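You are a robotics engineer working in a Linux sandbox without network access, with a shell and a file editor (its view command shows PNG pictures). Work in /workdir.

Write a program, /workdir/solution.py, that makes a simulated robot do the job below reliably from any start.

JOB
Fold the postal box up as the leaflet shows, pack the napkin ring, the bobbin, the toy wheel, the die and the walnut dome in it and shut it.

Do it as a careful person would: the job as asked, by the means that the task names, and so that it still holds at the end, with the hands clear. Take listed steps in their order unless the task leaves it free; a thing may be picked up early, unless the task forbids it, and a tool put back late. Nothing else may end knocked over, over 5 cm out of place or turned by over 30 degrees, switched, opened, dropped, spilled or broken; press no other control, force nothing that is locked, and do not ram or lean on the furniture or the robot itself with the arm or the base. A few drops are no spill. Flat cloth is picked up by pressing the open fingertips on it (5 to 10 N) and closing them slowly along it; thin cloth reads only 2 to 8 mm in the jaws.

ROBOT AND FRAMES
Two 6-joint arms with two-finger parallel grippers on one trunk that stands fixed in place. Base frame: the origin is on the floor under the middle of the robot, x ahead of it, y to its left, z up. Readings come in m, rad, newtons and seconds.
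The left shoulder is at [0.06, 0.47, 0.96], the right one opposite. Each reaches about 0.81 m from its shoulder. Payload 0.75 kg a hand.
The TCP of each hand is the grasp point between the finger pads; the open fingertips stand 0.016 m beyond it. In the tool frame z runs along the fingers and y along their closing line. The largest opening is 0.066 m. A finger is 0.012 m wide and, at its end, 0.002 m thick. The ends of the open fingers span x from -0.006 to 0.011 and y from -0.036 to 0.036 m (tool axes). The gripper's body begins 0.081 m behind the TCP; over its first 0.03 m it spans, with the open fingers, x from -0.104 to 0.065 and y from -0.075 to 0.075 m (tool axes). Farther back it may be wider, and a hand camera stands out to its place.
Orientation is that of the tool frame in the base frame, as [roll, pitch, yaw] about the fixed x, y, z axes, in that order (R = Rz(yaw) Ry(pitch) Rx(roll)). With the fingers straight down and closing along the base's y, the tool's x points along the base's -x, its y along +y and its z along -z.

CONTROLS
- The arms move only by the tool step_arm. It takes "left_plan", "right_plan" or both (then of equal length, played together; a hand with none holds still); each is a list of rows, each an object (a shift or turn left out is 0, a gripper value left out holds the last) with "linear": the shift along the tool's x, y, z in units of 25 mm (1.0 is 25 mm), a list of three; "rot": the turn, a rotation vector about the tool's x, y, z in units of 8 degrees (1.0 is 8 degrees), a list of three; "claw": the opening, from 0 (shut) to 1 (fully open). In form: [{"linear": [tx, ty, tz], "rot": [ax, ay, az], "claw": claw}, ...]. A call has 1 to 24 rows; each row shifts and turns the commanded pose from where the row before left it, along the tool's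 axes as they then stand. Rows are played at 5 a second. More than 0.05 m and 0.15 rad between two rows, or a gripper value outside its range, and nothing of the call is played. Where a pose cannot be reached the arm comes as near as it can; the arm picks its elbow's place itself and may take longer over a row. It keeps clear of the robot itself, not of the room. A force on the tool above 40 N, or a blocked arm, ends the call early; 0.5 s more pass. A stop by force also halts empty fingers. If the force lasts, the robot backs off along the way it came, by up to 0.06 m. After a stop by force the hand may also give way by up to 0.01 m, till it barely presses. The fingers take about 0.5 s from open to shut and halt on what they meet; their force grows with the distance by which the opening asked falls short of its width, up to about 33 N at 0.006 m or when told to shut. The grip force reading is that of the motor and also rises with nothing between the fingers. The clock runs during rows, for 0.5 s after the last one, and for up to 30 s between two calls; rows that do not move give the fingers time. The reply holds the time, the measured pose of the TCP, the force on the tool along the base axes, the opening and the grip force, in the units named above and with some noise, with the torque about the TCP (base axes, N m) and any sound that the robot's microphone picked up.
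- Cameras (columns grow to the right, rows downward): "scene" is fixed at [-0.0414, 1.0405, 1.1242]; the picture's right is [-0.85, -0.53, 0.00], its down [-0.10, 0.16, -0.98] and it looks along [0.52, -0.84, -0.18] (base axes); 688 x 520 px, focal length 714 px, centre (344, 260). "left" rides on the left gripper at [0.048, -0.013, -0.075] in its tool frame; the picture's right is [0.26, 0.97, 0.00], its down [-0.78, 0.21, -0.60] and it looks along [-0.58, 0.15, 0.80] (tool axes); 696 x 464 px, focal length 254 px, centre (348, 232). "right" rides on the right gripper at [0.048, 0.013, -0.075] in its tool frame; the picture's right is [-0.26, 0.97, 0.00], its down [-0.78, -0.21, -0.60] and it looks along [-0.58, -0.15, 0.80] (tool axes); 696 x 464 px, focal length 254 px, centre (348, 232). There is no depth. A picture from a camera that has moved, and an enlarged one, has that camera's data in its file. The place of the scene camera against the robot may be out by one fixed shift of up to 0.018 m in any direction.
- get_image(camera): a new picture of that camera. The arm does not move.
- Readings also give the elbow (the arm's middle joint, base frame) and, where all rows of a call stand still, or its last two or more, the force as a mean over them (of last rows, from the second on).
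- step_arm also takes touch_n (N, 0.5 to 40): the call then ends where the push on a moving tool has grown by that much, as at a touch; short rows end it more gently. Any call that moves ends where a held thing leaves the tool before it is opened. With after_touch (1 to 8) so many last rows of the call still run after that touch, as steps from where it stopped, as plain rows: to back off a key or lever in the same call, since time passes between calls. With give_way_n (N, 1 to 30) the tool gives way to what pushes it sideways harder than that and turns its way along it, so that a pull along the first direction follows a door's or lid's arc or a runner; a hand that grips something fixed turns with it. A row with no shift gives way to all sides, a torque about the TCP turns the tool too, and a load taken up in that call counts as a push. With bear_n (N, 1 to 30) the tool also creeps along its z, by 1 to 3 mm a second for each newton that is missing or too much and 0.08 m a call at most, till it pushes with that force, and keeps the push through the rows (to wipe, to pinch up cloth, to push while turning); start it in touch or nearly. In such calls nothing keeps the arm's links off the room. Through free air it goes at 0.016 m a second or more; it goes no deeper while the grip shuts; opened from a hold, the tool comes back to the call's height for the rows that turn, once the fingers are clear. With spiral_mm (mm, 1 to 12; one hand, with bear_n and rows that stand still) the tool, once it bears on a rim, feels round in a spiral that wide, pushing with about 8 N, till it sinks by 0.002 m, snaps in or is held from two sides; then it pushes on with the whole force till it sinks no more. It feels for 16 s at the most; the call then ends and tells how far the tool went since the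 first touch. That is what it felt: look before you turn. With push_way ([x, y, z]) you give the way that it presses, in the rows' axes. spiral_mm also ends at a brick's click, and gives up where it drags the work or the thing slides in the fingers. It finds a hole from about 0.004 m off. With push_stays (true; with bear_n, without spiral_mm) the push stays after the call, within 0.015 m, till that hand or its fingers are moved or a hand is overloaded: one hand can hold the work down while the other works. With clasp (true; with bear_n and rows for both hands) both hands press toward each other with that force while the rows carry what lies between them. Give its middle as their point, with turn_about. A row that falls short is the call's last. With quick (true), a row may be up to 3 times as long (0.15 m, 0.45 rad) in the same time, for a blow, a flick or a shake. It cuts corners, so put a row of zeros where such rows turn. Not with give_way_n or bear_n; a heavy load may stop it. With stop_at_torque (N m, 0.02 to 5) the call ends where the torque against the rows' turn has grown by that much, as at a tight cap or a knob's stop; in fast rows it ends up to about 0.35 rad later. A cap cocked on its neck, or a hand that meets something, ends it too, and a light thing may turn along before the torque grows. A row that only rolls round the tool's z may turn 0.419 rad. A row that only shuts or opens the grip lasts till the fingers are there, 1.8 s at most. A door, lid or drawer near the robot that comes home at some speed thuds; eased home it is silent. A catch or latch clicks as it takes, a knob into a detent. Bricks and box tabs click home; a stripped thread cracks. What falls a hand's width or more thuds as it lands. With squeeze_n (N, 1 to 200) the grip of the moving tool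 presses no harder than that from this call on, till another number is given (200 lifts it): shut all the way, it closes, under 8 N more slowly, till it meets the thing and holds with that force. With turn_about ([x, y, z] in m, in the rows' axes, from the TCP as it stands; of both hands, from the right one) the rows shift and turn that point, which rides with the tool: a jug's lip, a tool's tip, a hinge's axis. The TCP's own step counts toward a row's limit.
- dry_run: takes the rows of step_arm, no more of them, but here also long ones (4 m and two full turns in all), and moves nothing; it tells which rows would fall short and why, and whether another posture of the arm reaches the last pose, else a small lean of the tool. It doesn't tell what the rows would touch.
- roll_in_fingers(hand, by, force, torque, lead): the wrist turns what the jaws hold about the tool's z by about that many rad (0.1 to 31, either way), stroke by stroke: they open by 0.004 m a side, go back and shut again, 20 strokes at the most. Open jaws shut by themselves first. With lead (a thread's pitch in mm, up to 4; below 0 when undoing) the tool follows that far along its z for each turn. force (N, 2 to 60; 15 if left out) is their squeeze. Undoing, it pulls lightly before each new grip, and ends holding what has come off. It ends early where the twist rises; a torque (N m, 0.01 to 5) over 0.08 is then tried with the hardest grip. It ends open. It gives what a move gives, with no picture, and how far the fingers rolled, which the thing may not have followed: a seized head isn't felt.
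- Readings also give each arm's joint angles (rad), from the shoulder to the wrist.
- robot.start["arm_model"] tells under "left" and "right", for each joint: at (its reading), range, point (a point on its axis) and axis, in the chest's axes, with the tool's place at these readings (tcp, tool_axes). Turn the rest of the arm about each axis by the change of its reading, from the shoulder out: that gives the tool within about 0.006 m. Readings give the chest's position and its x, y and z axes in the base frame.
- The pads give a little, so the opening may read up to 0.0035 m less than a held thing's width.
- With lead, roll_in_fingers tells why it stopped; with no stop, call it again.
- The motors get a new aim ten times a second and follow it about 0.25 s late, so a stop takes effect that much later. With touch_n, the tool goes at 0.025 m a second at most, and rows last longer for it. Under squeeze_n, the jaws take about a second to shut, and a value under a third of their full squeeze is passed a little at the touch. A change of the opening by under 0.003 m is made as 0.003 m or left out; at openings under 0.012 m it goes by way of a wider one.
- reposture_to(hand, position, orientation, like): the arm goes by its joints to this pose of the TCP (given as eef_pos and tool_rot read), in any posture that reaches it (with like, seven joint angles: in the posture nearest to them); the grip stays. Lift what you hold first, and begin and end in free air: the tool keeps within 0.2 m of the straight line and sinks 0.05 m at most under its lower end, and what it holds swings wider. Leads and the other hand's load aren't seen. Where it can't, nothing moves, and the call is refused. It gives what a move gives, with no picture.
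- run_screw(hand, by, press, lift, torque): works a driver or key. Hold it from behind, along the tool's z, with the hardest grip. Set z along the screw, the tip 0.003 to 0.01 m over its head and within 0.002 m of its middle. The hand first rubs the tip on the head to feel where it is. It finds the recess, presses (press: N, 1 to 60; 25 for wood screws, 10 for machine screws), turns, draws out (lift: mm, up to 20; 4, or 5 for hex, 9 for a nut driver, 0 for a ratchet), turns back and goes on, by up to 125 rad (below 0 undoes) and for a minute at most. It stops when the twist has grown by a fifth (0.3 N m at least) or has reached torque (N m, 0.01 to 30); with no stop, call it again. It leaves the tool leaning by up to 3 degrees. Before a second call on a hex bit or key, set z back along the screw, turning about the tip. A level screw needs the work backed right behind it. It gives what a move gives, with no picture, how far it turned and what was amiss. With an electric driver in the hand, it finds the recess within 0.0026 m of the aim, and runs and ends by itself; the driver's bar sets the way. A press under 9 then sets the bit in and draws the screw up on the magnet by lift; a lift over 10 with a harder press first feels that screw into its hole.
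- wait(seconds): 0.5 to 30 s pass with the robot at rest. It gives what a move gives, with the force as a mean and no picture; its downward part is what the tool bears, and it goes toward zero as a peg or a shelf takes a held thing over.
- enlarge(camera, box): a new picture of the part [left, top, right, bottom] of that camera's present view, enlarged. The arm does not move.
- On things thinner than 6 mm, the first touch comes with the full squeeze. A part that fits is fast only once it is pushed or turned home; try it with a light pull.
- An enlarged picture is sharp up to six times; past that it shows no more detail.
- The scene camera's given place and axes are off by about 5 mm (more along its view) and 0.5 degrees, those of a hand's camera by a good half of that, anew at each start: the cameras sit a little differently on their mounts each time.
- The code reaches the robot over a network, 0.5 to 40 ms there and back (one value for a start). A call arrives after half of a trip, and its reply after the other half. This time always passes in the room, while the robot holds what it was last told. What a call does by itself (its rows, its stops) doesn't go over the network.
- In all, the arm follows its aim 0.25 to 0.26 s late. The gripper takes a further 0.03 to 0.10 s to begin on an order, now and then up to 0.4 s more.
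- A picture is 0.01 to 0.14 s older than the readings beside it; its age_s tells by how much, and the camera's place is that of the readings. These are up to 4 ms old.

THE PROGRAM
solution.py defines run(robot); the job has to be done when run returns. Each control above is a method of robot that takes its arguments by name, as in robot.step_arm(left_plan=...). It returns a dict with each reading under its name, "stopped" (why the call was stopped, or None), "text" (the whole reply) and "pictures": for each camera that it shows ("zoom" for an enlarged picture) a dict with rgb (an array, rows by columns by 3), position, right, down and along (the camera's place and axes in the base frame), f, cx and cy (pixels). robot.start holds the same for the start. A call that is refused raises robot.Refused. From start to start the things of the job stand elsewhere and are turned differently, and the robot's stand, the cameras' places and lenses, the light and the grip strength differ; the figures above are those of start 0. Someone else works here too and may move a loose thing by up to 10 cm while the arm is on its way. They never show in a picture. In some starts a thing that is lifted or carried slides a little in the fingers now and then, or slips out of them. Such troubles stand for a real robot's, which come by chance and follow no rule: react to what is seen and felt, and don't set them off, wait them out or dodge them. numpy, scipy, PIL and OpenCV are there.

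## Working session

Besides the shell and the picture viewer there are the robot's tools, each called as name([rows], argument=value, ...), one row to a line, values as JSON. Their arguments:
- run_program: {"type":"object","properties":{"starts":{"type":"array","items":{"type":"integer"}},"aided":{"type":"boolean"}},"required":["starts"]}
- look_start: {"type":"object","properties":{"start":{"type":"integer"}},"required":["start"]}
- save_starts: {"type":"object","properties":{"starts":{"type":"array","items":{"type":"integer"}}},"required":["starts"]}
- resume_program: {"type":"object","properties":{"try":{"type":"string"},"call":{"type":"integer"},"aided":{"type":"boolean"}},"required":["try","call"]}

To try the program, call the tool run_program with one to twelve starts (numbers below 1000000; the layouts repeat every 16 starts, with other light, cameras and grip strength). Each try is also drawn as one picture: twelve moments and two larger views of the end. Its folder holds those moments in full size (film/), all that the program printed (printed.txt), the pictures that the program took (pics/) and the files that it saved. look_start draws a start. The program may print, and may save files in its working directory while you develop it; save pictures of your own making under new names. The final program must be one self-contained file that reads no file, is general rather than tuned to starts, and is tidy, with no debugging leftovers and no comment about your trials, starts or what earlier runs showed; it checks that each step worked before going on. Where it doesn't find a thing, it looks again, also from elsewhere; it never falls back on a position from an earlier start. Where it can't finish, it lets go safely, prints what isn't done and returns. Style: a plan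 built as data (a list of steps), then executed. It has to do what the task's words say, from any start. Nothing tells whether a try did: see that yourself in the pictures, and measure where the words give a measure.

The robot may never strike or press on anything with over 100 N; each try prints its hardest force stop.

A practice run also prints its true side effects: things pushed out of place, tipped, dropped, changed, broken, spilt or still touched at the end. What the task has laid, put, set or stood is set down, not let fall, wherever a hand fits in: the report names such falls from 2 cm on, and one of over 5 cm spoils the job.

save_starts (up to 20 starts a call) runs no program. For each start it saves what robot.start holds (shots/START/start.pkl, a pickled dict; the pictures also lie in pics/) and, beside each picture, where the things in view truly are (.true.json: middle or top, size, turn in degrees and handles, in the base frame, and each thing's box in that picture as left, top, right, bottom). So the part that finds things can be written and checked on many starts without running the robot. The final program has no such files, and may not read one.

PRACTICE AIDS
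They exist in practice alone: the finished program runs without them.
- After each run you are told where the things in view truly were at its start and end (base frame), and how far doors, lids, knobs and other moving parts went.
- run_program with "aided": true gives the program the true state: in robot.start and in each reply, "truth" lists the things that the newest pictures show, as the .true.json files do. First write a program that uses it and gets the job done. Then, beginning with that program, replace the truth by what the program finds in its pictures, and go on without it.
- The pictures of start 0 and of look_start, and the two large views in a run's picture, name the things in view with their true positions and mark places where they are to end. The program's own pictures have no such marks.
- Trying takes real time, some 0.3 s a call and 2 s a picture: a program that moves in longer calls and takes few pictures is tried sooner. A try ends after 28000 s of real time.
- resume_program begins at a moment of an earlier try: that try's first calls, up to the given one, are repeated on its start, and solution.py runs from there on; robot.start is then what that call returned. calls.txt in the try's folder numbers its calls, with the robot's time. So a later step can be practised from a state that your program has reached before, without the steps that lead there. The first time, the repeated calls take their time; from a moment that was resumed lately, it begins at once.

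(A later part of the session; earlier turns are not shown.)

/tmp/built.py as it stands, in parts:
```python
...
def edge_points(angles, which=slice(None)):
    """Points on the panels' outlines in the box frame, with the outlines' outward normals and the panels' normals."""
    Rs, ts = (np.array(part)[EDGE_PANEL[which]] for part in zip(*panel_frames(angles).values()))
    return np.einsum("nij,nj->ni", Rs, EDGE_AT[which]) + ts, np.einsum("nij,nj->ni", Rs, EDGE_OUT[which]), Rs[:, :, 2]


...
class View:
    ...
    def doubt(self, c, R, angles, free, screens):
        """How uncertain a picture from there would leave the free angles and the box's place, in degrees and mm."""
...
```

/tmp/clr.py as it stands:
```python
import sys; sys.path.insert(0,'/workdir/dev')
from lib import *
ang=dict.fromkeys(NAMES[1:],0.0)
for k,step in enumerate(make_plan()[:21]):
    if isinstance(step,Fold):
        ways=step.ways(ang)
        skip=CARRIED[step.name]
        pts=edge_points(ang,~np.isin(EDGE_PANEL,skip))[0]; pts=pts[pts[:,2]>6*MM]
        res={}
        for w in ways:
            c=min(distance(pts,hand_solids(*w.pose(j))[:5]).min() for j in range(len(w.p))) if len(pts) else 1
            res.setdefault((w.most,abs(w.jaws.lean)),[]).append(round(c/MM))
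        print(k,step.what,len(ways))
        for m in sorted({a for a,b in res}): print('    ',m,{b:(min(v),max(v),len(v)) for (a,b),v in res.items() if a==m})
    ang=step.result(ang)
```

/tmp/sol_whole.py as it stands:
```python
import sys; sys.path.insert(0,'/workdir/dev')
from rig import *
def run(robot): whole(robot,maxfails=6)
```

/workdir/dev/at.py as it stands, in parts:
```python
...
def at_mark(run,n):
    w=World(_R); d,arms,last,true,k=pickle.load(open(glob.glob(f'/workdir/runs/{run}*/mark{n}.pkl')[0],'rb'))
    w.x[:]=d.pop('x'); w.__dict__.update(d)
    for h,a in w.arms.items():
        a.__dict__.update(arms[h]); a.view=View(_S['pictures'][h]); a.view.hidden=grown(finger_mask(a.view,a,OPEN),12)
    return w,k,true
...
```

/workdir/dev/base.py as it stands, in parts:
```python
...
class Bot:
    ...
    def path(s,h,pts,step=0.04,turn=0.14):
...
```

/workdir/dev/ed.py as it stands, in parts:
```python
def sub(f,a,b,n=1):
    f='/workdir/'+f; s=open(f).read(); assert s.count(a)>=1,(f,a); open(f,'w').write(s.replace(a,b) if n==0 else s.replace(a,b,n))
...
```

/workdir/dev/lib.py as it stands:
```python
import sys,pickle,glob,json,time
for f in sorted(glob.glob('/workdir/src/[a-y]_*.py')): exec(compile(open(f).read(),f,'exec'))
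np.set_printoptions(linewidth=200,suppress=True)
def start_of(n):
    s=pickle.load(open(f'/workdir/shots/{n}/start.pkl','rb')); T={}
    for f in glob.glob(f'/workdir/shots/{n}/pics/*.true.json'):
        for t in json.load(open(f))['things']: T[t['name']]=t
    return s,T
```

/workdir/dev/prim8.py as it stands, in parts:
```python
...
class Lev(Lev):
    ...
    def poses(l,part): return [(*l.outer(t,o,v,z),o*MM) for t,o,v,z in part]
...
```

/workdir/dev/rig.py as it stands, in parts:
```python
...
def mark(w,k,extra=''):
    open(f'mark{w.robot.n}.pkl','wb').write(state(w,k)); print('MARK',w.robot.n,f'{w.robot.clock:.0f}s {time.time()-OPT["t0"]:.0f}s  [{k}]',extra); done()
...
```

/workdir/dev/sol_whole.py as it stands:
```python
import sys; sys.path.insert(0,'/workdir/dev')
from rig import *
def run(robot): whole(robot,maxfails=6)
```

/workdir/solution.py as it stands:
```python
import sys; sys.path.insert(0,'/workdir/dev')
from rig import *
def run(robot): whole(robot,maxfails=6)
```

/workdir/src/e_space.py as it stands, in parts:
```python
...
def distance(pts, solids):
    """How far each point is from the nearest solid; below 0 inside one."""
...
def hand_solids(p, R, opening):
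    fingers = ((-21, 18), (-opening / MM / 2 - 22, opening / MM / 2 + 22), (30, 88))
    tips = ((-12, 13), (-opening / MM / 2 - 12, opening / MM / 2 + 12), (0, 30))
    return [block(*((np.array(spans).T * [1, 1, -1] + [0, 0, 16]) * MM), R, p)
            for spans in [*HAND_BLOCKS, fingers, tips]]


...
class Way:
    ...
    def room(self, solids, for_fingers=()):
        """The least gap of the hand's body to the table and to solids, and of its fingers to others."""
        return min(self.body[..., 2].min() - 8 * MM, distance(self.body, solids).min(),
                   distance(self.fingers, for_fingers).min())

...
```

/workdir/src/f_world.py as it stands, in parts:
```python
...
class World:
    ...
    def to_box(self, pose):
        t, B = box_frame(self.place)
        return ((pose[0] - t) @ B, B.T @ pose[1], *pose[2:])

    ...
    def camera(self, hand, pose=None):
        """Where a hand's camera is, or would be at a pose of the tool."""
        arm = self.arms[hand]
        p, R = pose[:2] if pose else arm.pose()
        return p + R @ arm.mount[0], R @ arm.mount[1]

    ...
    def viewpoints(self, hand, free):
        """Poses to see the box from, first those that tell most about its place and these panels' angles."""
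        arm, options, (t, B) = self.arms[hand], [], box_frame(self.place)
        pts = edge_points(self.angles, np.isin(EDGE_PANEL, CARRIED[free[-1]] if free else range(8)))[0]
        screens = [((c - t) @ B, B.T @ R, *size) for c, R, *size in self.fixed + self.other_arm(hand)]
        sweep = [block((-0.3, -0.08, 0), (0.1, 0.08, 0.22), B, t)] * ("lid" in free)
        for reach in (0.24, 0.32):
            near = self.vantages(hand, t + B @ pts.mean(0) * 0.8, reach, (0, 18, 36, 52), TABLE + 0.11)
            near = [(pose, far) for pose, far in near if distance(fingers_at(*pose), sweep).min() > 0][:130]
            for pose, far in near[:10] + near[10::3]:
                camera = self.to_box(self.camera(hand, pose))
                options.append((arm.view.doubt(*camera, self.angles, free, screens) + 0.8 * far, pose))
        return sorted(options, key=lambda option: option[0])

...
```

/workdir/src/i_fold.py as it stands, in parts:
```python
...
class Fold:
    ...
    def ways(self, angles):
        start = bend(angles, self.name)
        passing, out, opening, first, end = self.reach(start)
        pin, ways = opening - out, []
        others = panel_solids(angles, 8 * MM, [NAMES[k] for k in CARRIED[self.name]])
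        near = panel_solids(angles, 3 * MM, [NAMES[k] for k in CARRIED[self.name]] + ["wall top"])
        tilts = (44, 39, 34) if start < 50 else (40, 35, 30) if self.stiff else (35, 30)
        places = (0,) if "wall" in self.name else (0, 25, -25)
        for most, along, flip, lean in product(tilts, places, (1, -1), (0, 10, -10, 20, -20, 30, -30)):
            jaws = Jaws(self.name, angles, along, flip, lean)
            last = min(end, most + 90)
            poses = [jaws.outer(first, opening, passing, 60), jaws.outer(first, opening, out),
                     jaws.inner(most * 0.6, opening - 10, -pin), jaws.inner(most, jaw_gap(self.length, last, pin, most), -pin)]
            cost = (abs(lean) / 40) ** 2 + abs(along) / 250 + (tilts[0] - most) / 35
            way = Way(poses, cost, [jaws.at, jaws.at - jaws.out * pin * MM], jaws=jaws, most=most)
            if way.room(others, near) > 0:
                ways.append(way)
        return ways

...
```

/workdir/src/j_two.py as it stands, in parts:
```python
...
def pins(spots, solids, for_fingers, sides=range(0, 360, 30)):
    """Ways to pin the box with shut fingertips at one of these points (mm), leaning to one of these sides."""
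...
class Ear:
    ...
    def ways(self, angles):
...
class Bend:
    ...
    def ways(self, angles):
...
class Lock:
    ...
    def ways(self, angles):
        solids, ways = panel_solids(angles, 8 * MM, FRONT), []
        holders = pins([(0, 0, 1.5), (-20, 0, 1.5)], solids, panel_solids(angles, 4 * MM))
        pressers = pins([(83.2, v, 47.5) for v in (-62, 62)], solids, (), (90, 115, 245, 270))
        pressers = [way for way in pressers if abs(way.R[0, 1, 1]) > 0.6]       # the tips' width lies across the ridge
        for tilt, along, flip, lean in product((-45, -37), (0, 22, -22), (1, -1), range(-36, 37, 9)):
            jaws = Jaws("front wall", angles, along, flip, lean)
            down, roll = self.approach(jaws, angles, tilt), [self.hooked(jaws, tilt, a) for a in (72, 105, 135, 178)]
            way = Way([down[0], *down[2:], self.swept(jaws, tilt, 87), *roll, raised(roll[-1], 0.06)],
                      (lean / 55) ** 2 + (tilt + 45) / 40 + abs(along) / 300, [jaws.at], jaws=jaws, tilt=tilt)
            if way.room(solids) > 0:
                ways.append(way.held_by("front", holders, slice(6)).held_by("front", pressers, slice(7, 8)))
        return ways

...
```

```bash
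cd /workdir && cat > /tmp/e1.py <<'E'
import sys; sys.path.insert(0,'/workdir/dev')
from ed import *
sub('src/i_fold.py','''        tilts = (44, 39, 34) if start < 50''','''        rims = edge_points(angles, ~np.isin(EDGE_PANEL, CARRIED[self.name]))[0]
        tilts = (44, 39, 34) if start < 50''')
sub('src/i_fold.py','''            cost = (abs(lean) / 40) ** 2 + abs(along) / 250 + (tilts[0] - most) / 35
''','''            gap = min(distance(rims, hand_solids(*pose)[:len(HAND_BLOCKS)]).min() for pose in poses[1:]) / MM
            cost = (abs(lean) / 40) ** 2 + abs(along) / 250 + (tilts[0] - most) / 35 + max(0, 12 - gap) / 40
''')
sub('src/i_fold.py','''            if way.room(others, near) > 0:
                ways.append(way)''','''            if gap > 6 and way.room(others, near) > 0:
                ways.append(way)''')
sub('src/j_two.py','pins([(83.2, v, 47.5) for v in (-62, 62)]','pins([(84.5, v, 47.5) for v in (-62, 62)]')
sub('src/f_world.py','''        pts = edge_points(self.angles, np.isin(EDGE_PANEL, CARRIED[free[-1]] if free else range(8)))[0]
''','''        sprung = {**self.angles, "back wall": 45 * DEG, "lid": 25 * DEG}         # a lid that has not stayed shut
        states = [self.angles] + [sprung] * ("lid" in free and bool(self.packed))
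        watched = np.isin(EDGE_PANEL, CARRIED[free[-1]] if free else range(8))
        pts = np.vstack([edge_points(angles, watched)[0] for angles in states])
''')
sub('src/f_world.py','''                options.append((arm.view.doubt(*camera, self.angles, free, screens) + 0.8 * far, pose))
''','''                options.append((sum(arm.view.doubt(*camera, angles, free, screens) for angles in states) + 0.8 * far, pose))
''')
E
python /tmp/e1.py; sed -i 's/ways=step.ways(ang)/ways=step.ways(ang)/' /tmp/clr.py; OMP_NUM_THREADS=1 python /tmp/clr.py | grep -E "^[0-9]"; cat dev/at.py; cat dev/dryall.sh; cat dev/dry.py
```

```text
0 fold the right side to 24 degrees 114
1 fold the right side to 55 degrees 114
2 fold the right side to 84 degrees 126
3 fold the left side to 24 degrees 114
4 fold the left side to 55 degrees 114
5 fold the left side to 84 degrees 126
10 fold the inner wall to 16 degrees 10
12 fold the inner wall to 74 degrees 14
15 fold the right lid wing to 50 degrees 114
16 fold the right lid wing to 88 degrees 78
17 fold the left lid wing to 50 degrees 79
18 fold the left lid wing to 88 degrees 78
19 fold the lid flap to 25 degrees 82
20 fold the lid flap to 50 degrees 66
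"""a world as it was at a mark"""
from shots import *
import lib
def at_mark(run,n):
    w=World(_R); d,arms,last,true,k=pickle.load(open(glob.glob(f'/workdir/runs/{run}*/mark{n}.pkl')[0],'rb'))
    w.x[:]=d.pop('x'); w.__dict__.update(d)
    for h,a in w.arms.items():
        a.__dict__.update(arms[h]); a.view=View(_S['pictures'][h]); a.view.hidden=grown(finger_mask(a.view,a,OPEN),12)
    return w,k,true
from shots import _R,_S
#!/bin/bash
cd /workdir; A=${1:-"1 2 3 4 5 6 7 0"}; B=${2:-"8 9 10 11 12 13 15 14"}
OMP_NUM_THREADS=1 python dev/dry.py $A > /tmp/dA.txt 2>&1 &
OMP_NUM_THREADS=1 python dev/dry.py $B > /tmp/dB.txt 2>&1; wait; cat /tmp/dA.txt /tmp/dB.txt | cut -c1-300
"""the planner on a layout without the robot: python dev/dry.py start..."""
import sys; sys.path.insert(0,'/workdir/dev')
from stand import *
import lib, traceback
from plot import *
V=int(os.environ.get('V',0)) if (os:=__import__('os')) else 0
EV=[]; SNAP=[]
def sd(w,p): return (np.array(p[:2])@w.table[1][:2,:2]*[1,-1]).round(2)
def snap(w,tag): SNAP.append((tag,w.place.copy(),dict(w.angles),{k:v.copy() for k,v in {**w.items,**w.packed}.items()}))
def carry(w,name,to,slot=None):
    floor=TABLE+2*HALF*(slot is not None); c=transport(w,name,picks(w,name),to,floor)
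    if c is None: raise Failed('no hand can bring '+name)
    at=w.items[name]; w.items[name]=np.r_[to[:2],c[4]]
    if slot is not None: w.packed[name]=w.items.pop(name)
    EV.append(('P' if slot is not None else 'p')+name[0]+f'{c[1][0].upper()}{abs(c[2])}:{c[0]:.1f}'); V and print('   carry',name,sd(w,at),'->',sd(w,to),c[1],c[2],round(c[0],2)); snap(w,'carry '+name); return c[1]
def slide(self,way,arm,end):
    w=self.world; EV.append(f'D{np.linalg.norm((end-w.place)[:2])*100:.0f}'); V and print('   drag',sd(w,w.place),'->',sd(w,end),round(end[2]/DEG),arm.hand)
    w.shift(end+RNG.normal(size=3)*[.005,.005,.025]); snap(w,'drag')
lib.carry=carry; Planner.slide=slide; lib.report=lambda w,r:None
def run(n):
    global RNG; RNG=np.random.default_rng(n); EV.clear(); SNAP.clear(); t0=time.time()
    w=offline(n); P=Planner(w); plan=make_plan(); snap(w,'start'); low=[]
    try:
        for k,s in enumerate(plan):
            way=P.prepare(plan[k:]); sc=P.scores(s,w.angles,w.place[None],.5)[1][0]; low.append((round(sc,2),k))
            V and print(k,s.what,way.hand,sd(w,w.place),round(w.place[2]/DEG),round(sc,2))
            EV.append(str(k)) if EV[-1:] and not EV[-1].isdigit() else 0
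            for t in range(4*isinstance(s,Pack)):
                try: s.do(w,way,P); break
                except Failed as e:
                    if t==3: raise
                    EV.append('X'); P.distrust(s,way); way=P.prepare(plan[k:])
            w.angles=s.result(w.angles); w.shift(w.place+RNG.normal(size=3)*[.002,.002,.01])
    except Failed as e: EV.append('FAILED '+s.what+': '+str(e)); snap(w,'failed')
    print(n,f'{time.time()-t0:.0f}s',' '.join(EV),'low',[(float(a),b) for a,b in sorted(low)[:3]],flush=True)
    return w
def draw(w,name):
    tiles=[]; B=w.table[1][:2,:2]
    def px(p): s,d=(np.atleast_2d(p)[:,:2]@B*[1,-1]).T; c=w.table[0][:2]@B*[1,-1]; return np.c_[190-(s-c[0])*300,100-(d-c[1])*300].round().astype('i4')
    for tag,pl,ang,items in SNAP[:20]:
        im=np.full((230,380,3),255,'u1')
        for c,R,h,_ in [w.table]+w.fixed:
            cv2.polylines(im,[cv2.convexHull(px(c+np.array(list(product((1,-1),repeat=3)))*h@R.T))],True,(150,150,150))
        t,Bb=box_frame(pl)
        for k,(R,at) in panel_frames(ang).items(): cv2.polylines(im,[px((PANELS[k]['poly']@R[:,:2].T+at)@Bb.T+t)],True,(40,100,160))
        for k,at in items.items(): cv2.circle(im,tuple(map(int,px(at)[0])),6,(0,0,200)); cv2.putText(im,k[0],tuple(map(int,px(at)[0]+(-4,4))),0,.35,(0,0,0))
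        cv2.putText(im,tag,(3,12),0,.4,(0,0,0)); tiles.append(im)
    tiles+=[tiles[0]*0]*(-len(tiles)%4); cv2.imwrite(name,np.vstack([np.hstack(tiles[i:i+4]) for i in range(0,len(tiles),4)]))
if __name__=='__main__':
    for n in map(int,sys.argv[1:]): draw(run(n),f'/tmp/dry{n}.png')
```

```bash
cd /workdir && cat src/k_items.py src/h_things.py
```

```text
# ---------------------------------------------------------------- carrying the things

GRIPS = {"napkin ring": (15, 7), "bobbin": (28, 10), "toy wheel": (12, 5), "die": (17, 7),
         "walnut dome": (10, 3)}                                # height of the hold and the tips' way past it, mm
LEANS = (0, 12, -12, 24, -24, 34, -34, 42, -42, 49, -49)
YAWS = np.arange(0, 360, 15) * DEG


def holding(name, at, lean, yaws, floor=TABLE):
    """Tool poses that hold a thing standing at a place, closing along each of the yaws."""
    R = box_frame(np.outer(yaws, UP))[1] @ axes(-UP, X_) @ turn(Y_ * lean * DEG)
    height, past = np.array(GRIPS[name]) * MM
    return np.asarray(at)[..., None, :2] @ np.eye(2, 3) + UP * (floor + height) + R @ (UP * past - TIP), R


def hovering(p, R):
    """Where the tool waits over a hold, with the thing in its camera's sight."""
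    return p + UP * 0.04 - R[..., 2] * 0.025


def hold_scores(world, hand, name, at, lean, yaws, opening, floor=TABLE, card=True):
    """How well a hand can hold a thing at a place, at each yaw; 1 is ample."""
    p, R = holding(name, at, lean, yaws, floor)
    p, R = np.stack([p, hovering(p, R)], 1), np.stack([R, R], 1)
    q = world.arms[hand].joints_for(p, R)
    score = np.minimum(joint_margin(q) / 0.12, 1.3)
    i = np.flatnonzero(score > 0)
    if len(i):
        solids = world.obstacles(hand, but=name, arms=False, thick=HALF * card)
        gaps = [distance(placed(BODY, p[i], R[i]), solids) / 0.02, distance(fingers_at(p[i], R[i], opening), solids) / 0.006,
                (distance(link_points(hand, q[i], p[i], R[i]), solids) - 0.035) / 0.02,
                (placed(CORNERS, p[i], R[i])[..., 2] - TABLE) / 0.02]
        score[i] = np.min([score[i], *(gap.min((1, 2)) for gap in gaps)], 0)
    return score - (lean / 75) ** 2


def pick_yaws(world, name):
    """The ways in which the fingers may close on a thing, and what each costs. They set a die square by themselves."""
    if name != "die":
        return YAWS, 0
    askew = np.tile([0, 8, -8, 16, -16], 4)
    return world.items[name][2] + (np.repeat(range(0, 360, 90), 5) + askew) * DEG, (askew / 28) ** 2


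def picks(world, name, card=True):
    """The scores and yaws of each hand and lean that can pick a thing up."""
    found, (yaws, cost) = {}, pick_yaws(world, name)
    for hand, lean in product(HANDS, LEANS):
        opening = min(OPEN, ITEMS[name][0] * MM + 0.022)
        score = hold_scores(world, hand, name, world.items[name], lean, yaws, opening, card=card) - cost
        if score.max() > 0:
            found[hand, lean] = score, yaws
    return found


def transport(world, name, options, to, floor=TABLE):
    """The best (score, hand, lean, yaw at the thing, yaw at the place) to bring a thing to a place."""
    best = (0, None)
    for (hand, lean), (first, yaws) in options.items():
        if first.max() > best[0]:
            second = hold_scores(world, hand, name, to, lean, YAWS, ITEMS[name][0] * MM + 0.008, floor)
            arm = world.arms[hand]
            (pa, Ra), (pb, Rb) = holding(name, world.items[name], lean, yaws), holding(name, to, lean, YAWS)
            qa, qb = np.nan_to_num(arm.joints_for(pa, Ra)), np.nan_to_num(arm.joints_for(pb, Rb))
            far = 0.1 * np.abs(qa[:, None] - qb).max(2) + 0.02 * np.abs(qa - arm.goal).max(1)[:, None]
            score = np.minimum(first[:, None], second) / (1 + far)
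            for i, j in zip(*np.unravel_index(np.argsort(-score, None)[:4], score.shape)):
                if score[i, j] > best[0] and world.passage(hand, name, (pa[i], Ra[i]), (pb[j], Rb[j]), 0.05 * (floor > TABLE)):
                    best = score[i, j], hand, lean, yaws[i], YAWS[j]
    return best if best[1] else None


def carry(world, name, to, slot=None):
    """Bring a thing to a place on the table, or to a slot in the box. If that fails, it is set down where it was."""
    width, floor = ITEMS[name][0] * MM, TABLE + 2 * HALF * (slot is not None)
    choice = transport(world, name, picks(world, name), to, floor)
    if choice is None:
        raise Failed(f"no hand can bring the {name} there")
    _, hand, lean, yaw, last_yaw = choice
    arm, was, low = world.arms[hand], world.items[name].copy(), 0.0

    def pose(at, yaw, level_of, up=0.0):
        p, R = holding(name, at, lean, [yaw], level_of)
        return p[0] + UP * (up + low), R[0]

    def set_down(at, yaw, level_of):
        arm.move([pose(at, yaw, level_of, 12 * MM)], free=True)
        arm.move([pose(at, yaw, level_of, -MM)], step=3 * MM)
        arm.load = None
        arm.grip(min(OPEN, arm.width + 0.009), squeeze_n=200)
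        world.items[name] = np.r_[at[:2], yaw]
        if world.boxed(at):
            world.packed[name] = world.items.pop(name)
        p, R = pose(at, yaw, level_of)
        arm.move([(p + UP * 0.035, R), (hovering(p, R), R)], step=10 * MM)
        note(world, arm, "left " + name, 2)

    world.rest(arm.other.hand)
    p, R = pose(was, yaw, TABLE)
    world.travel(hand, (hovering(p, R), R, OPEN))
    spot(world, hand, name)
    at = world.items[name]
    if np.linalg.norm((at - was)[:2]) > 15 * MM:
        raise Moved(f"the {name} has moved")
    if name == "die":
        askew = wrap(4 * (at[2] - yaw)) / 4
        yaw += askew - np.clip(askew, -16 * DEG, 16 * DEG)
    arm.move([(*pose(at, yaw, TABLE, 0.03), min(OPEN, width + 0.022))], free=True)
    arm.move([pose(at, yaw, TABLE)], free=True)
    arm.grip(0, squeeze_n=18)
    note(world, arm, "took " + name, 2)
    if not width - 14 * MM < arm.width < width + 6 * MM:
        raise Failed(f"the {name} is not in the fingers")
    low, arm.load = arm.pose()[0][2] - pose(at, yaw, TABLE)[0][2], (name, arm.width)
    try:
        world.ferry(hand, name, pose(at, yaw, TABLE), pose(to, last_yaw, TABLE), 0.05 * (slot is not None))
        if slot is not None:
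            heading = world.place[2]
            world.look(hand, held=[body + arm.tip() * UP - UP * (TABLE + GRIPS[name][0] * MM) for body in item_bodies(name, arm.tip())])
            to, last_yaw = world.to_base((np.r_[slot, 0], np.eye(3)))[0], last_yaw + world.place[2] - heading
        set_down(to, last_yaw, floor)
    except Failed:
        if name in world.items:
            world.items[name] = np.r_[arm.tip()[:2], 0]
        if arm.load:
            arm.opening, (p, R) = 0.0, arm.pose()
            arm.move([(p * [1, 1, 0] + UP * pose(at, yaw, TABLE, 0.062)[0][2], R)])
            world.ferry(hand, name, raised(arm.pose(), -0.062), pose(at, yaw, TABLE), 0)
            set_down(at, yaw, TABLE)
        raise
    return hand


class Pack:
    """Set a thing down in the box. The things stand like the five on a die, so the fingers fit between them."""

    tries, panels = 5, ()
    SLOTS = {"napkin ring": (-38, -34), "bobbin": (-3, 0), "toy wheel": (-38, 34), "die": (32, -34), "walnut dome": (32, 34)}

    def __init__(self, name):
        self.name, self.what, self.slot = name, f"pack the {name}", np.array(self.SLOTS[name]) * MM
        self.known, self.relays = {}, list(product(HANDS, HANDS))   # which hand may leave the thing for which

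    def done(self, world):
        return self.name in world.packed

    def result(self, angles):
        return angles

    def ways(self, angles):
        before = list(self.SLOTS.items())[:list(ITEMS).index(self.name)]
        walls, ways = panel_solids(angles, 2.5 * MM), []
        others = walls + [item_solid(name, np.array(slot) * MM, HALF) for name, slot in before]
        for lean in LEANS:
            for pose in zip(*holding(self.name, self.slot, lean, YAWS[::2], HALF), [(ITEMS[self.name][0] + 8) * MM] * 12):
                ways.append(Way([raised(pose, 0.06), pose], (lean / 70) ** 2, [(*self.slot, 0)], lean=lean))
        return [way for way in ways if way.room(walls) > 6 * MM and way.room((), others) > MM]

    def fetching(self, world, angles, places):
        """For each hand and lean, how well the thing can be picked up with the box at each place."""
        (t, B), walls, scores = box_frame(places), panel_solids(angles, HALF), {}
        near = np.flatnonzero(np.linalg.norm(places[:, :2] - world.items[self.name][:2], axis=1) < 0.34)
        for key, (score, yaws) in picks(world, self.name, card=False).items():
            best = np.argsort(-score)[:8]
            p, R = holding(self.name, world.items[self.name], key[1], yaws[best])
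            pts = np.concatenate([placed(CORNERS, p, R), fingers_at(p, R, OPEN)[:, FINGER_CORNERS]], 1)
            gaps = distance((pts[:, None] - t[near, None]) @ B[near], walls).min(2)
            scores[key] = np.full(len(places), score.max())
            scores[key][near] = np.minimum(score[best, None], gaps / 0.02 - 0.3).max(0)
        return scores

    def scores(self, world, ways, angles, places):
        """How well the thing can be packed with the box at each place: in one go, or by taking it anew on the way."""
        def put():
            return {(hand, lean): np.max([fitness(way, hand, places, world, world.fixed) for way in ways if way.lean == lean], 0)
                    for hand in HANDS for lean in {way.lean for way in ways}}

        puts = remembered(self.known, (places,), put)
        takes = remembered(self.known, (places, *world.items.values()), lambda: self.fetching(world, angles, places))
        none = [np.full(len(places), -1.0)]
        anew = [0.6 * np.minimum(np.max([takes[key] for key in takes if key[0] == first] + none, 0),
                                 np.max([puts[key] for key in puts if key[0] == second and abs(key[1]) < 30] + none, 0))
                for first, second in self.relays]
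        return np.max([np.minimum(takes[key], puts[key]) for key in takes if key in puts] + anew + none, 0)

    def do(self, world, way, planner):
        others = [world.point_in_box(np.r_[at[:2], 0])[:2] for at in world.packed.values()] + [(1, 1)]
        slots = np.array([self.SLOTS[self.name], *self.SLOTS.values(), *product(range(-50, 41, 5), range(-45, 46, 5))]) * MM
        slot = slots[np.minimum(cKDTree(others).query(slots)[0], 0.044).argmax()]
        to = world.to_base((np.r_[slot, 0], np.eye(3)))[0]
        if (transport(world, self.name, picks(world, self.name), to, TABLE + 2 * HALF) or [0])[0] < ENOUGH / 2:
            if not planner.bring_nearer(self.name, to):
                self.relays = [(hand, hand) for hand in HANDS] * (len(self.relays) > 2)
        carry(world, self.name, to, slot)


# ---------------------------------------------------------------- finding the things

PROFILES = {"napkin ring": [((16, 0), (19, 0), (21, 9), (21, 19), (19, 28), (16, 28))],     # radius and height, mm
            "bobbin": [((17, 0), (17, 3)), ((11, 0), (11, 32)), ((17, 29), (17, 32))],
            "toy wheel": [((20.5, 0), (20.5, 16)), ((8, 0), (8, 20))],
            "die": [((21, 0), (21, 30))],
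            "walnut dome": [((20, 0), (20, 12), (16, 21), (10, 28))]}
LOOKS = {"napkin ring": (-0.6, 0.24, -1.5), "bobbin": (-0.04, 0.57, -0.14), "toy wheel": (0.22, 0.2, -0.1),
         "die": (0.22, 0.16, 0), "walnut dome": (-0.24, 0.3, -0.1)}                         # as Search.looks gives them


def circle(step, start=0.0):
    return np.array([level(start + a * DEG) for a in range(0, 361, step)])


def item_bodies(name, at, floor=TABLE):
    """A thing's convex parts."""
    rim = circle(90, at[2] + np.pi / 4) if name == "die" else circle(20)
    arcs = [rim[k:k + 3] for k in range(0, 18, 2)] if name == "napkin ring" else [rim]
    return [np.vstack([(arc * radius + UP * height) * MM for radius, height in part]) + np.r_[at[:2], floor]
            for part in PROFILES[name] for arc in arcs]


class Search:
    """A hand's picture, prepared for finding the named things on the table or on the card."""

    def __init__(self, world, hand, view, names, q=None):
        arm, self.world, self.view = world.arms[hand], world, view
        self.camera, corners = world.camera(hand, arm.pose(q)), np.array(list(product((-1, 1), repeat=3)))
        solids = world.fixed + world.other_arm(hand) * (q is None)
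        known = [np.maximum(c + corners * half @ R.T, (-9, -9, TABLE)) for c, R, half, _ in solids]
        for name, at in {**world.items, **world.packed}.items():
            known += item_bodies(name, at) * (name not in names)
        card = view.mask(*world.to_box(self.camera), world.angles, 1)
        known = grown(view.drawn(*self.camera, known), 4) | grown(card, 4) & grown(1 - card, 4)
        known |= grown(finger_mask(view, arm, arm.width if q is None else OPEN), 12)
        known[:8] = known[-8:] = known[:, :8] = known[:, -8:] = 1
        foreign, plain = ramp(view.warmth, -0.3, -0.05), (card > known) & (view.warmth > 0.3)
        if plain.any():
            red = np.log(cv2.GaussianBlur(view.pic["rgb"].astype("f4"), (0, 0), 1.5) + 4) @ np.float32([1, -1.6, 0.6])
            red, pale = red - np.median(red[plain]), np.percentile(view.warmth[plain], 30) - view.warmth
            glow = ramp(view.light / np.median(view.light[plain]), 1.1, 1.3) * ramp(-pale, 0.08, 0.14)
            foreign = np.where(card, np.max([ramp(red, 0.04, 0.08), ramp(pale, 0.05, 0.11), glow], 0), foreign)
        self.evidence = (2 * foreign - 1) * (1 - known)

    def window(self, name, at):
        """The part of the picture round a thing, with the thing's silhouette and a band round it."""
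        mask = self.view.drawn(*self.camera, item_bodies(name, at))
        x, y, width, height = cv2.boundingRect(mask)
        band = max(2, (width + height) // 18)
        part = np.s_[max(y - band, 0):y + height + band, max(x - band, 0):x + width + band]
        return part, mask[part] > 0, grown(mask[part], band) > mask[part]

    def score(self, name, at):
        part, mask, band = self.window(name, at)
        return (self.evidence[part][mask].sum() - self.evidence[part][band].sum()) / max(mask.sum() + band.sum(), 60)

    def fit(self, name, at, steps=(6, 3, 1.5, 0.7)):
        """The place near another where a thing's silhouette fits best, and how well (up to 1)."""
        turns = np.arange(0, 90 if name == "die" else 1, 15) * DEG
        best = max((self.score(name, np.r_[at[:2], yaw]), *at[:2], yaw) for yaw in turns)
        moves = np.diag([MM, MM, 2.5 * DEG])[:2 + (name == "die")]
        for step in steps:
            for _ in range(4):
                best, last = max(best, *((self.score(name, to), *to) for to in best[1:] + step * np.r_[moves, -moves])), best
                if best == last:
                    break
        return best[0], np.array(best[1:])

    def looks(self, name, at):
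        """A thing's brightness against the table's, its warmth, and the brightness of its top's middle against the rest."""
        part, mask, band = self.window(name, at)
        light, warmth, known = np.log(self.view.light[part] + 4), self.view.warmth[part], self.evidence[part] != 0
        top = self.view.drawn(*self.camera, [np.r_[at[:2], TABLE + ITEMS[name][1] * MM] + 8 * MM * circle(60)])[part] > 0
        own = np.percentile(light[mask & known], 75)
        return own - np.percentile(light[band], 80), np.median(warmth[mask & known]), np.median(light[top]) - own if top.any() else 0

    def judge(self, names, near):
        """For each name: how badly it suits the blob at a place, how well its silhouette fits, and where."""
        fits = [(name, *self.fit(name, near, (6, 3, 1.5))) for name in names]
        unlike = [np.subtract(self.looks(name, at), LOOKS[name]) ** 2 @ (12, 70, 4) if score > 0.3 else 9 for name, score, at in fits]
        return [(25 * (1 - score) + min(cost, 9), score, at) for cost, (_, score, at) in zip(unlike, fits)]

    def sightings(self, names):
        """What is made of each blob."""
        plane = on_table(self.view, self.camera[0] - UP * 0.014, self.camera[1], self.evidence)[0]
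        free = (distance(GRID, [self.world.table]) < -0.008) & (distance(GRID + UP * 0.014, self.world.fixed) > 0.008)
        for _ in range(len(ITEMS) + 3):
            score, at, _ = best_spot(plane, [(0, shape([circle(20) * 0.02]))], free)
            if score < 0.3:
                break
            free &= np.linalg.norm(GRID[..., :2] - at, axis=2) > 0.03
            yield self.judge(names, at)


def identify(world, names, sightings, least=0.55):
    """Give the things the sightings that suit them best. Gives the names that are left without a good one."""
    blobs = []
    for best, sighting in sorted(((min(fits, key=lambda fit: fit[0]), fits) for fits in sightings), key=lambda both: both[0][0]):
        if all(np.linalg.norm((best[2] - at)[:2]) > 0.03 for at, _ in blobs):
            blobs.append((best[2], sighting))
    costs = np.array([[fit[0] for fit in sighting] for _, sighting in blobs]).reshape(-1, len(names))
    fits = {names[j]: blobs[i][1][j] for i, j in zip(*linear_sum_assignment(costs))}
    note_items(world, fits)
    world.items.update({name: at for name, (_, score, at) in fits.items() if score > least})
    return [name for name in names if name not in fits or fits[name][1] <= least]


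def find_items(world, names, near=None):
    """Look for these things round where they were last seen, or else near a place, and then all over the table."""
    pts = GRID[::8, ::8].reshape(-1, 3)
    pts = pts[(distance(pts, [world.table]) < -0.01) & (distance(pts + UP * 0.02, world.fixed) > 0.01)]
    unseen, sightings, missing = np.ones(len(pts)), [], names
    for attempt, least in enumerate((0.72, 0.66, 0.6, 0.55, 0.5, 0.45, 0.45)):
        last = np.array([world.items.get(name, near)[:2] for name in missing])
        hands = sorted(HANDS, key=lambda hand: np.linalg.norm(shoulder(hand)[:2] - last.mean(0)) + 0.1 * (hand == "left"))
        hand, apart = hands[attempt % 3 == 2], np.linalg.norm(pts[:, None, :2] - last, axis=2)
        world.rest(world.arms[hand].other.hand)
        worth = unseen * np.exp(-apart / (0.04 + 0.025 * attempt)).sum(1)
        view, shows = overlook(world, hand, pts, worth, 0.28 + 0.02 * attempt, TABLE + 0.13)
        unseen *= 1 - 0.85 * shows
        if view:
            world.match(hand, view, searches=())
            sightings += Search(world, hand, view, names).sightings(names)
        missing = identify(world, names, sightings, least)
        if not missing:
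            break
    for name in names:
        if name in world.items and world.boxed(world.items[name]):
            world.packed[name] = world.items.pop(name)
        elif name in missing:
            raise Failed(f"the {name} is not to be seen")


def spot(world, hand, name):
    """Measure a thing's place from close by. If it is gone, or is another thing, find all anew."""
    was, names = world.items[name], list(world.items)
    search = Search(world, hand, View(world.picture(hand)), [name])
    score, at = search.fit(name, was)
    costs = {other: fit[0] for other, fit in zip(names, search.judge(names, at))}
    note_spot(world, name, score, at, costs)
    if score > 0.55 and costs[name] < min(costs.values()) + 3:
        world.items[name] = at
    else:
        find_items(world, names)
        raise Moved(f"the {name} was not where it had been seen")


def survey(world):
    """Find everything, and with that the errors of both arms."""
    views, names = first_looks(world), list(ITEMS)
    for hand in (views[-1][0], world.arms[views[-1][0]].other.hand, None):
        world.items = {}
        find_room(world, views)
        identify(world, names, [fits for by, q, view in views for fits in Search(world, by, view, names, q).sightings(names)])
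        if hand:
            world.rest(world.arms[hand].other.hand)
            world.inspect(hand)
    find_items(world, names, world.to_base((X_ * 0.3, np.eye(3)))[0])
```

```bash
cd /workdir && ls runs/103_start10/mark* | tail -30 | tr '\n' ' '; grep MARK runs/103_start10/out.txt | tail -4; cat > /tmp/vp.py <<'E'
import sys; sys.path.insert(0,'/workdir/dev')
from at import *
import glob
n=max(int(re.search(r'mark(\d+)',f)[1]) for f in glob.glob('/workdir/runs/103_start10/mark*'))
w,k,true=at_mark('103_start10',n)
w.angles={**w.angles,'back wall':90*DEG,'lid':90*DEG,'lid flap':90*DEG}
for hand in HANDS:
    t0=time.time(); o=w.viewpoints(hand,['back wall','lid']); print(hand,len(o),time.time()-t0)
    for d,pose in o[:3]:
        cam=w.to_box(w.camera(hand,pose)); print(round(d,1),(cam[0]/MM).round(),cam[1][:,2].round(2),[round(w.arms[hand].view.doubt(*cam,{**w.angles,'back wall':a*DEG,'lid':b*DEG},['back wall','lid'],[]),1) for a,b in ((90,90),(45,25),(50,45),(88,60))])
E
OMP_NUM_THREADS=1 python /tmp/vp.py
```

```text
runs/103_start10/mark112.pkl runs/103_start10/mark132.pkl runs/103_start10/mark175.pkl runs/103_start10/mark193.pkl runs/103_start10/mark214.pkl runs/103_start10/mark22.pkl runs/103_start10/mark242.pkl runs/103_start10/mark272.pkl runs/103_start10/mark329.pkl runs/103_start10/mark357.pkl runs/103_start10/mark400.pkl runs/103_start10/mark437.pkl runs/103_start10/mark491.pkl runs/103_start10/mark516.pkl runs/103_start10/mark570.pkl runs/103_start10/mark639.pkl runs/103_start10/mark655.pkl runs/103_start10/mark700.pkl runs/103_start10/mark725.pkl runs/103_start10/mark743.pkl runs/103_start10/mark767.pkl runs/103_start10/mark785.pkl runs/103_start10/mark815.pkl runs/103_start10/mark830.pkl runs/103_start10/mark860.pkl runs/103_start10/mark875.pkl runs/103_start10/mark890.pkl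 runs/103_start10/mark918.pkl runs/103_start10/mark92.pkl MARK 875 1722s 1637s  [27] pack the walnut dome
MARK 890 1754s 1657s  [28] shut the lid
MARK 918 1807s 1705s  [29] press the lid home
MARK 918 1807s 1705s  [30] end
left 63 0.5054821968078613
8.6 [-60. 253. 261.] [-0.31 -0.92 -0.25] [np.float64(4.0), np.float64(3.9), np.float64(4.5), np.float64(5.2)]
8.7 [-58. 190. 212.] [ 0.41 -0.87 -0.29] [np.float64(4.1), np.float64(3.8), np.float64(3.8), np.float64(3.8)]
8.9 [-60. 253. 261.] [ 0.51 -0.74 -0.45] [np.float64(3.3), np.float64(4.6), np.float64(4.0), np.float64(3.6)]
right 22 0.2564091682434082
11.2 [-118. -124.  258.] [ 0.38  0.03 -0.92] [np.float64(5.2), np.float64(5.0), np.float64(6.8), np.float64(7.1)]
11.2 [-141. -165.  323.] [ 0.61  0.65 -0.45] [np.float64(5.6), np.float64(4.7), np.float64(4.4), np.float64(3.2)]
11.4 [-141. -165.  323.] [-0.18  0.7  -0.69] [np.float64(5.9), np.float64(4.4), np.float64(4.7), np.float64(4.4)]
```

```bash
cd /workdir && cp dev/sol_whole.py solution.py
```

```text
(no output)
```

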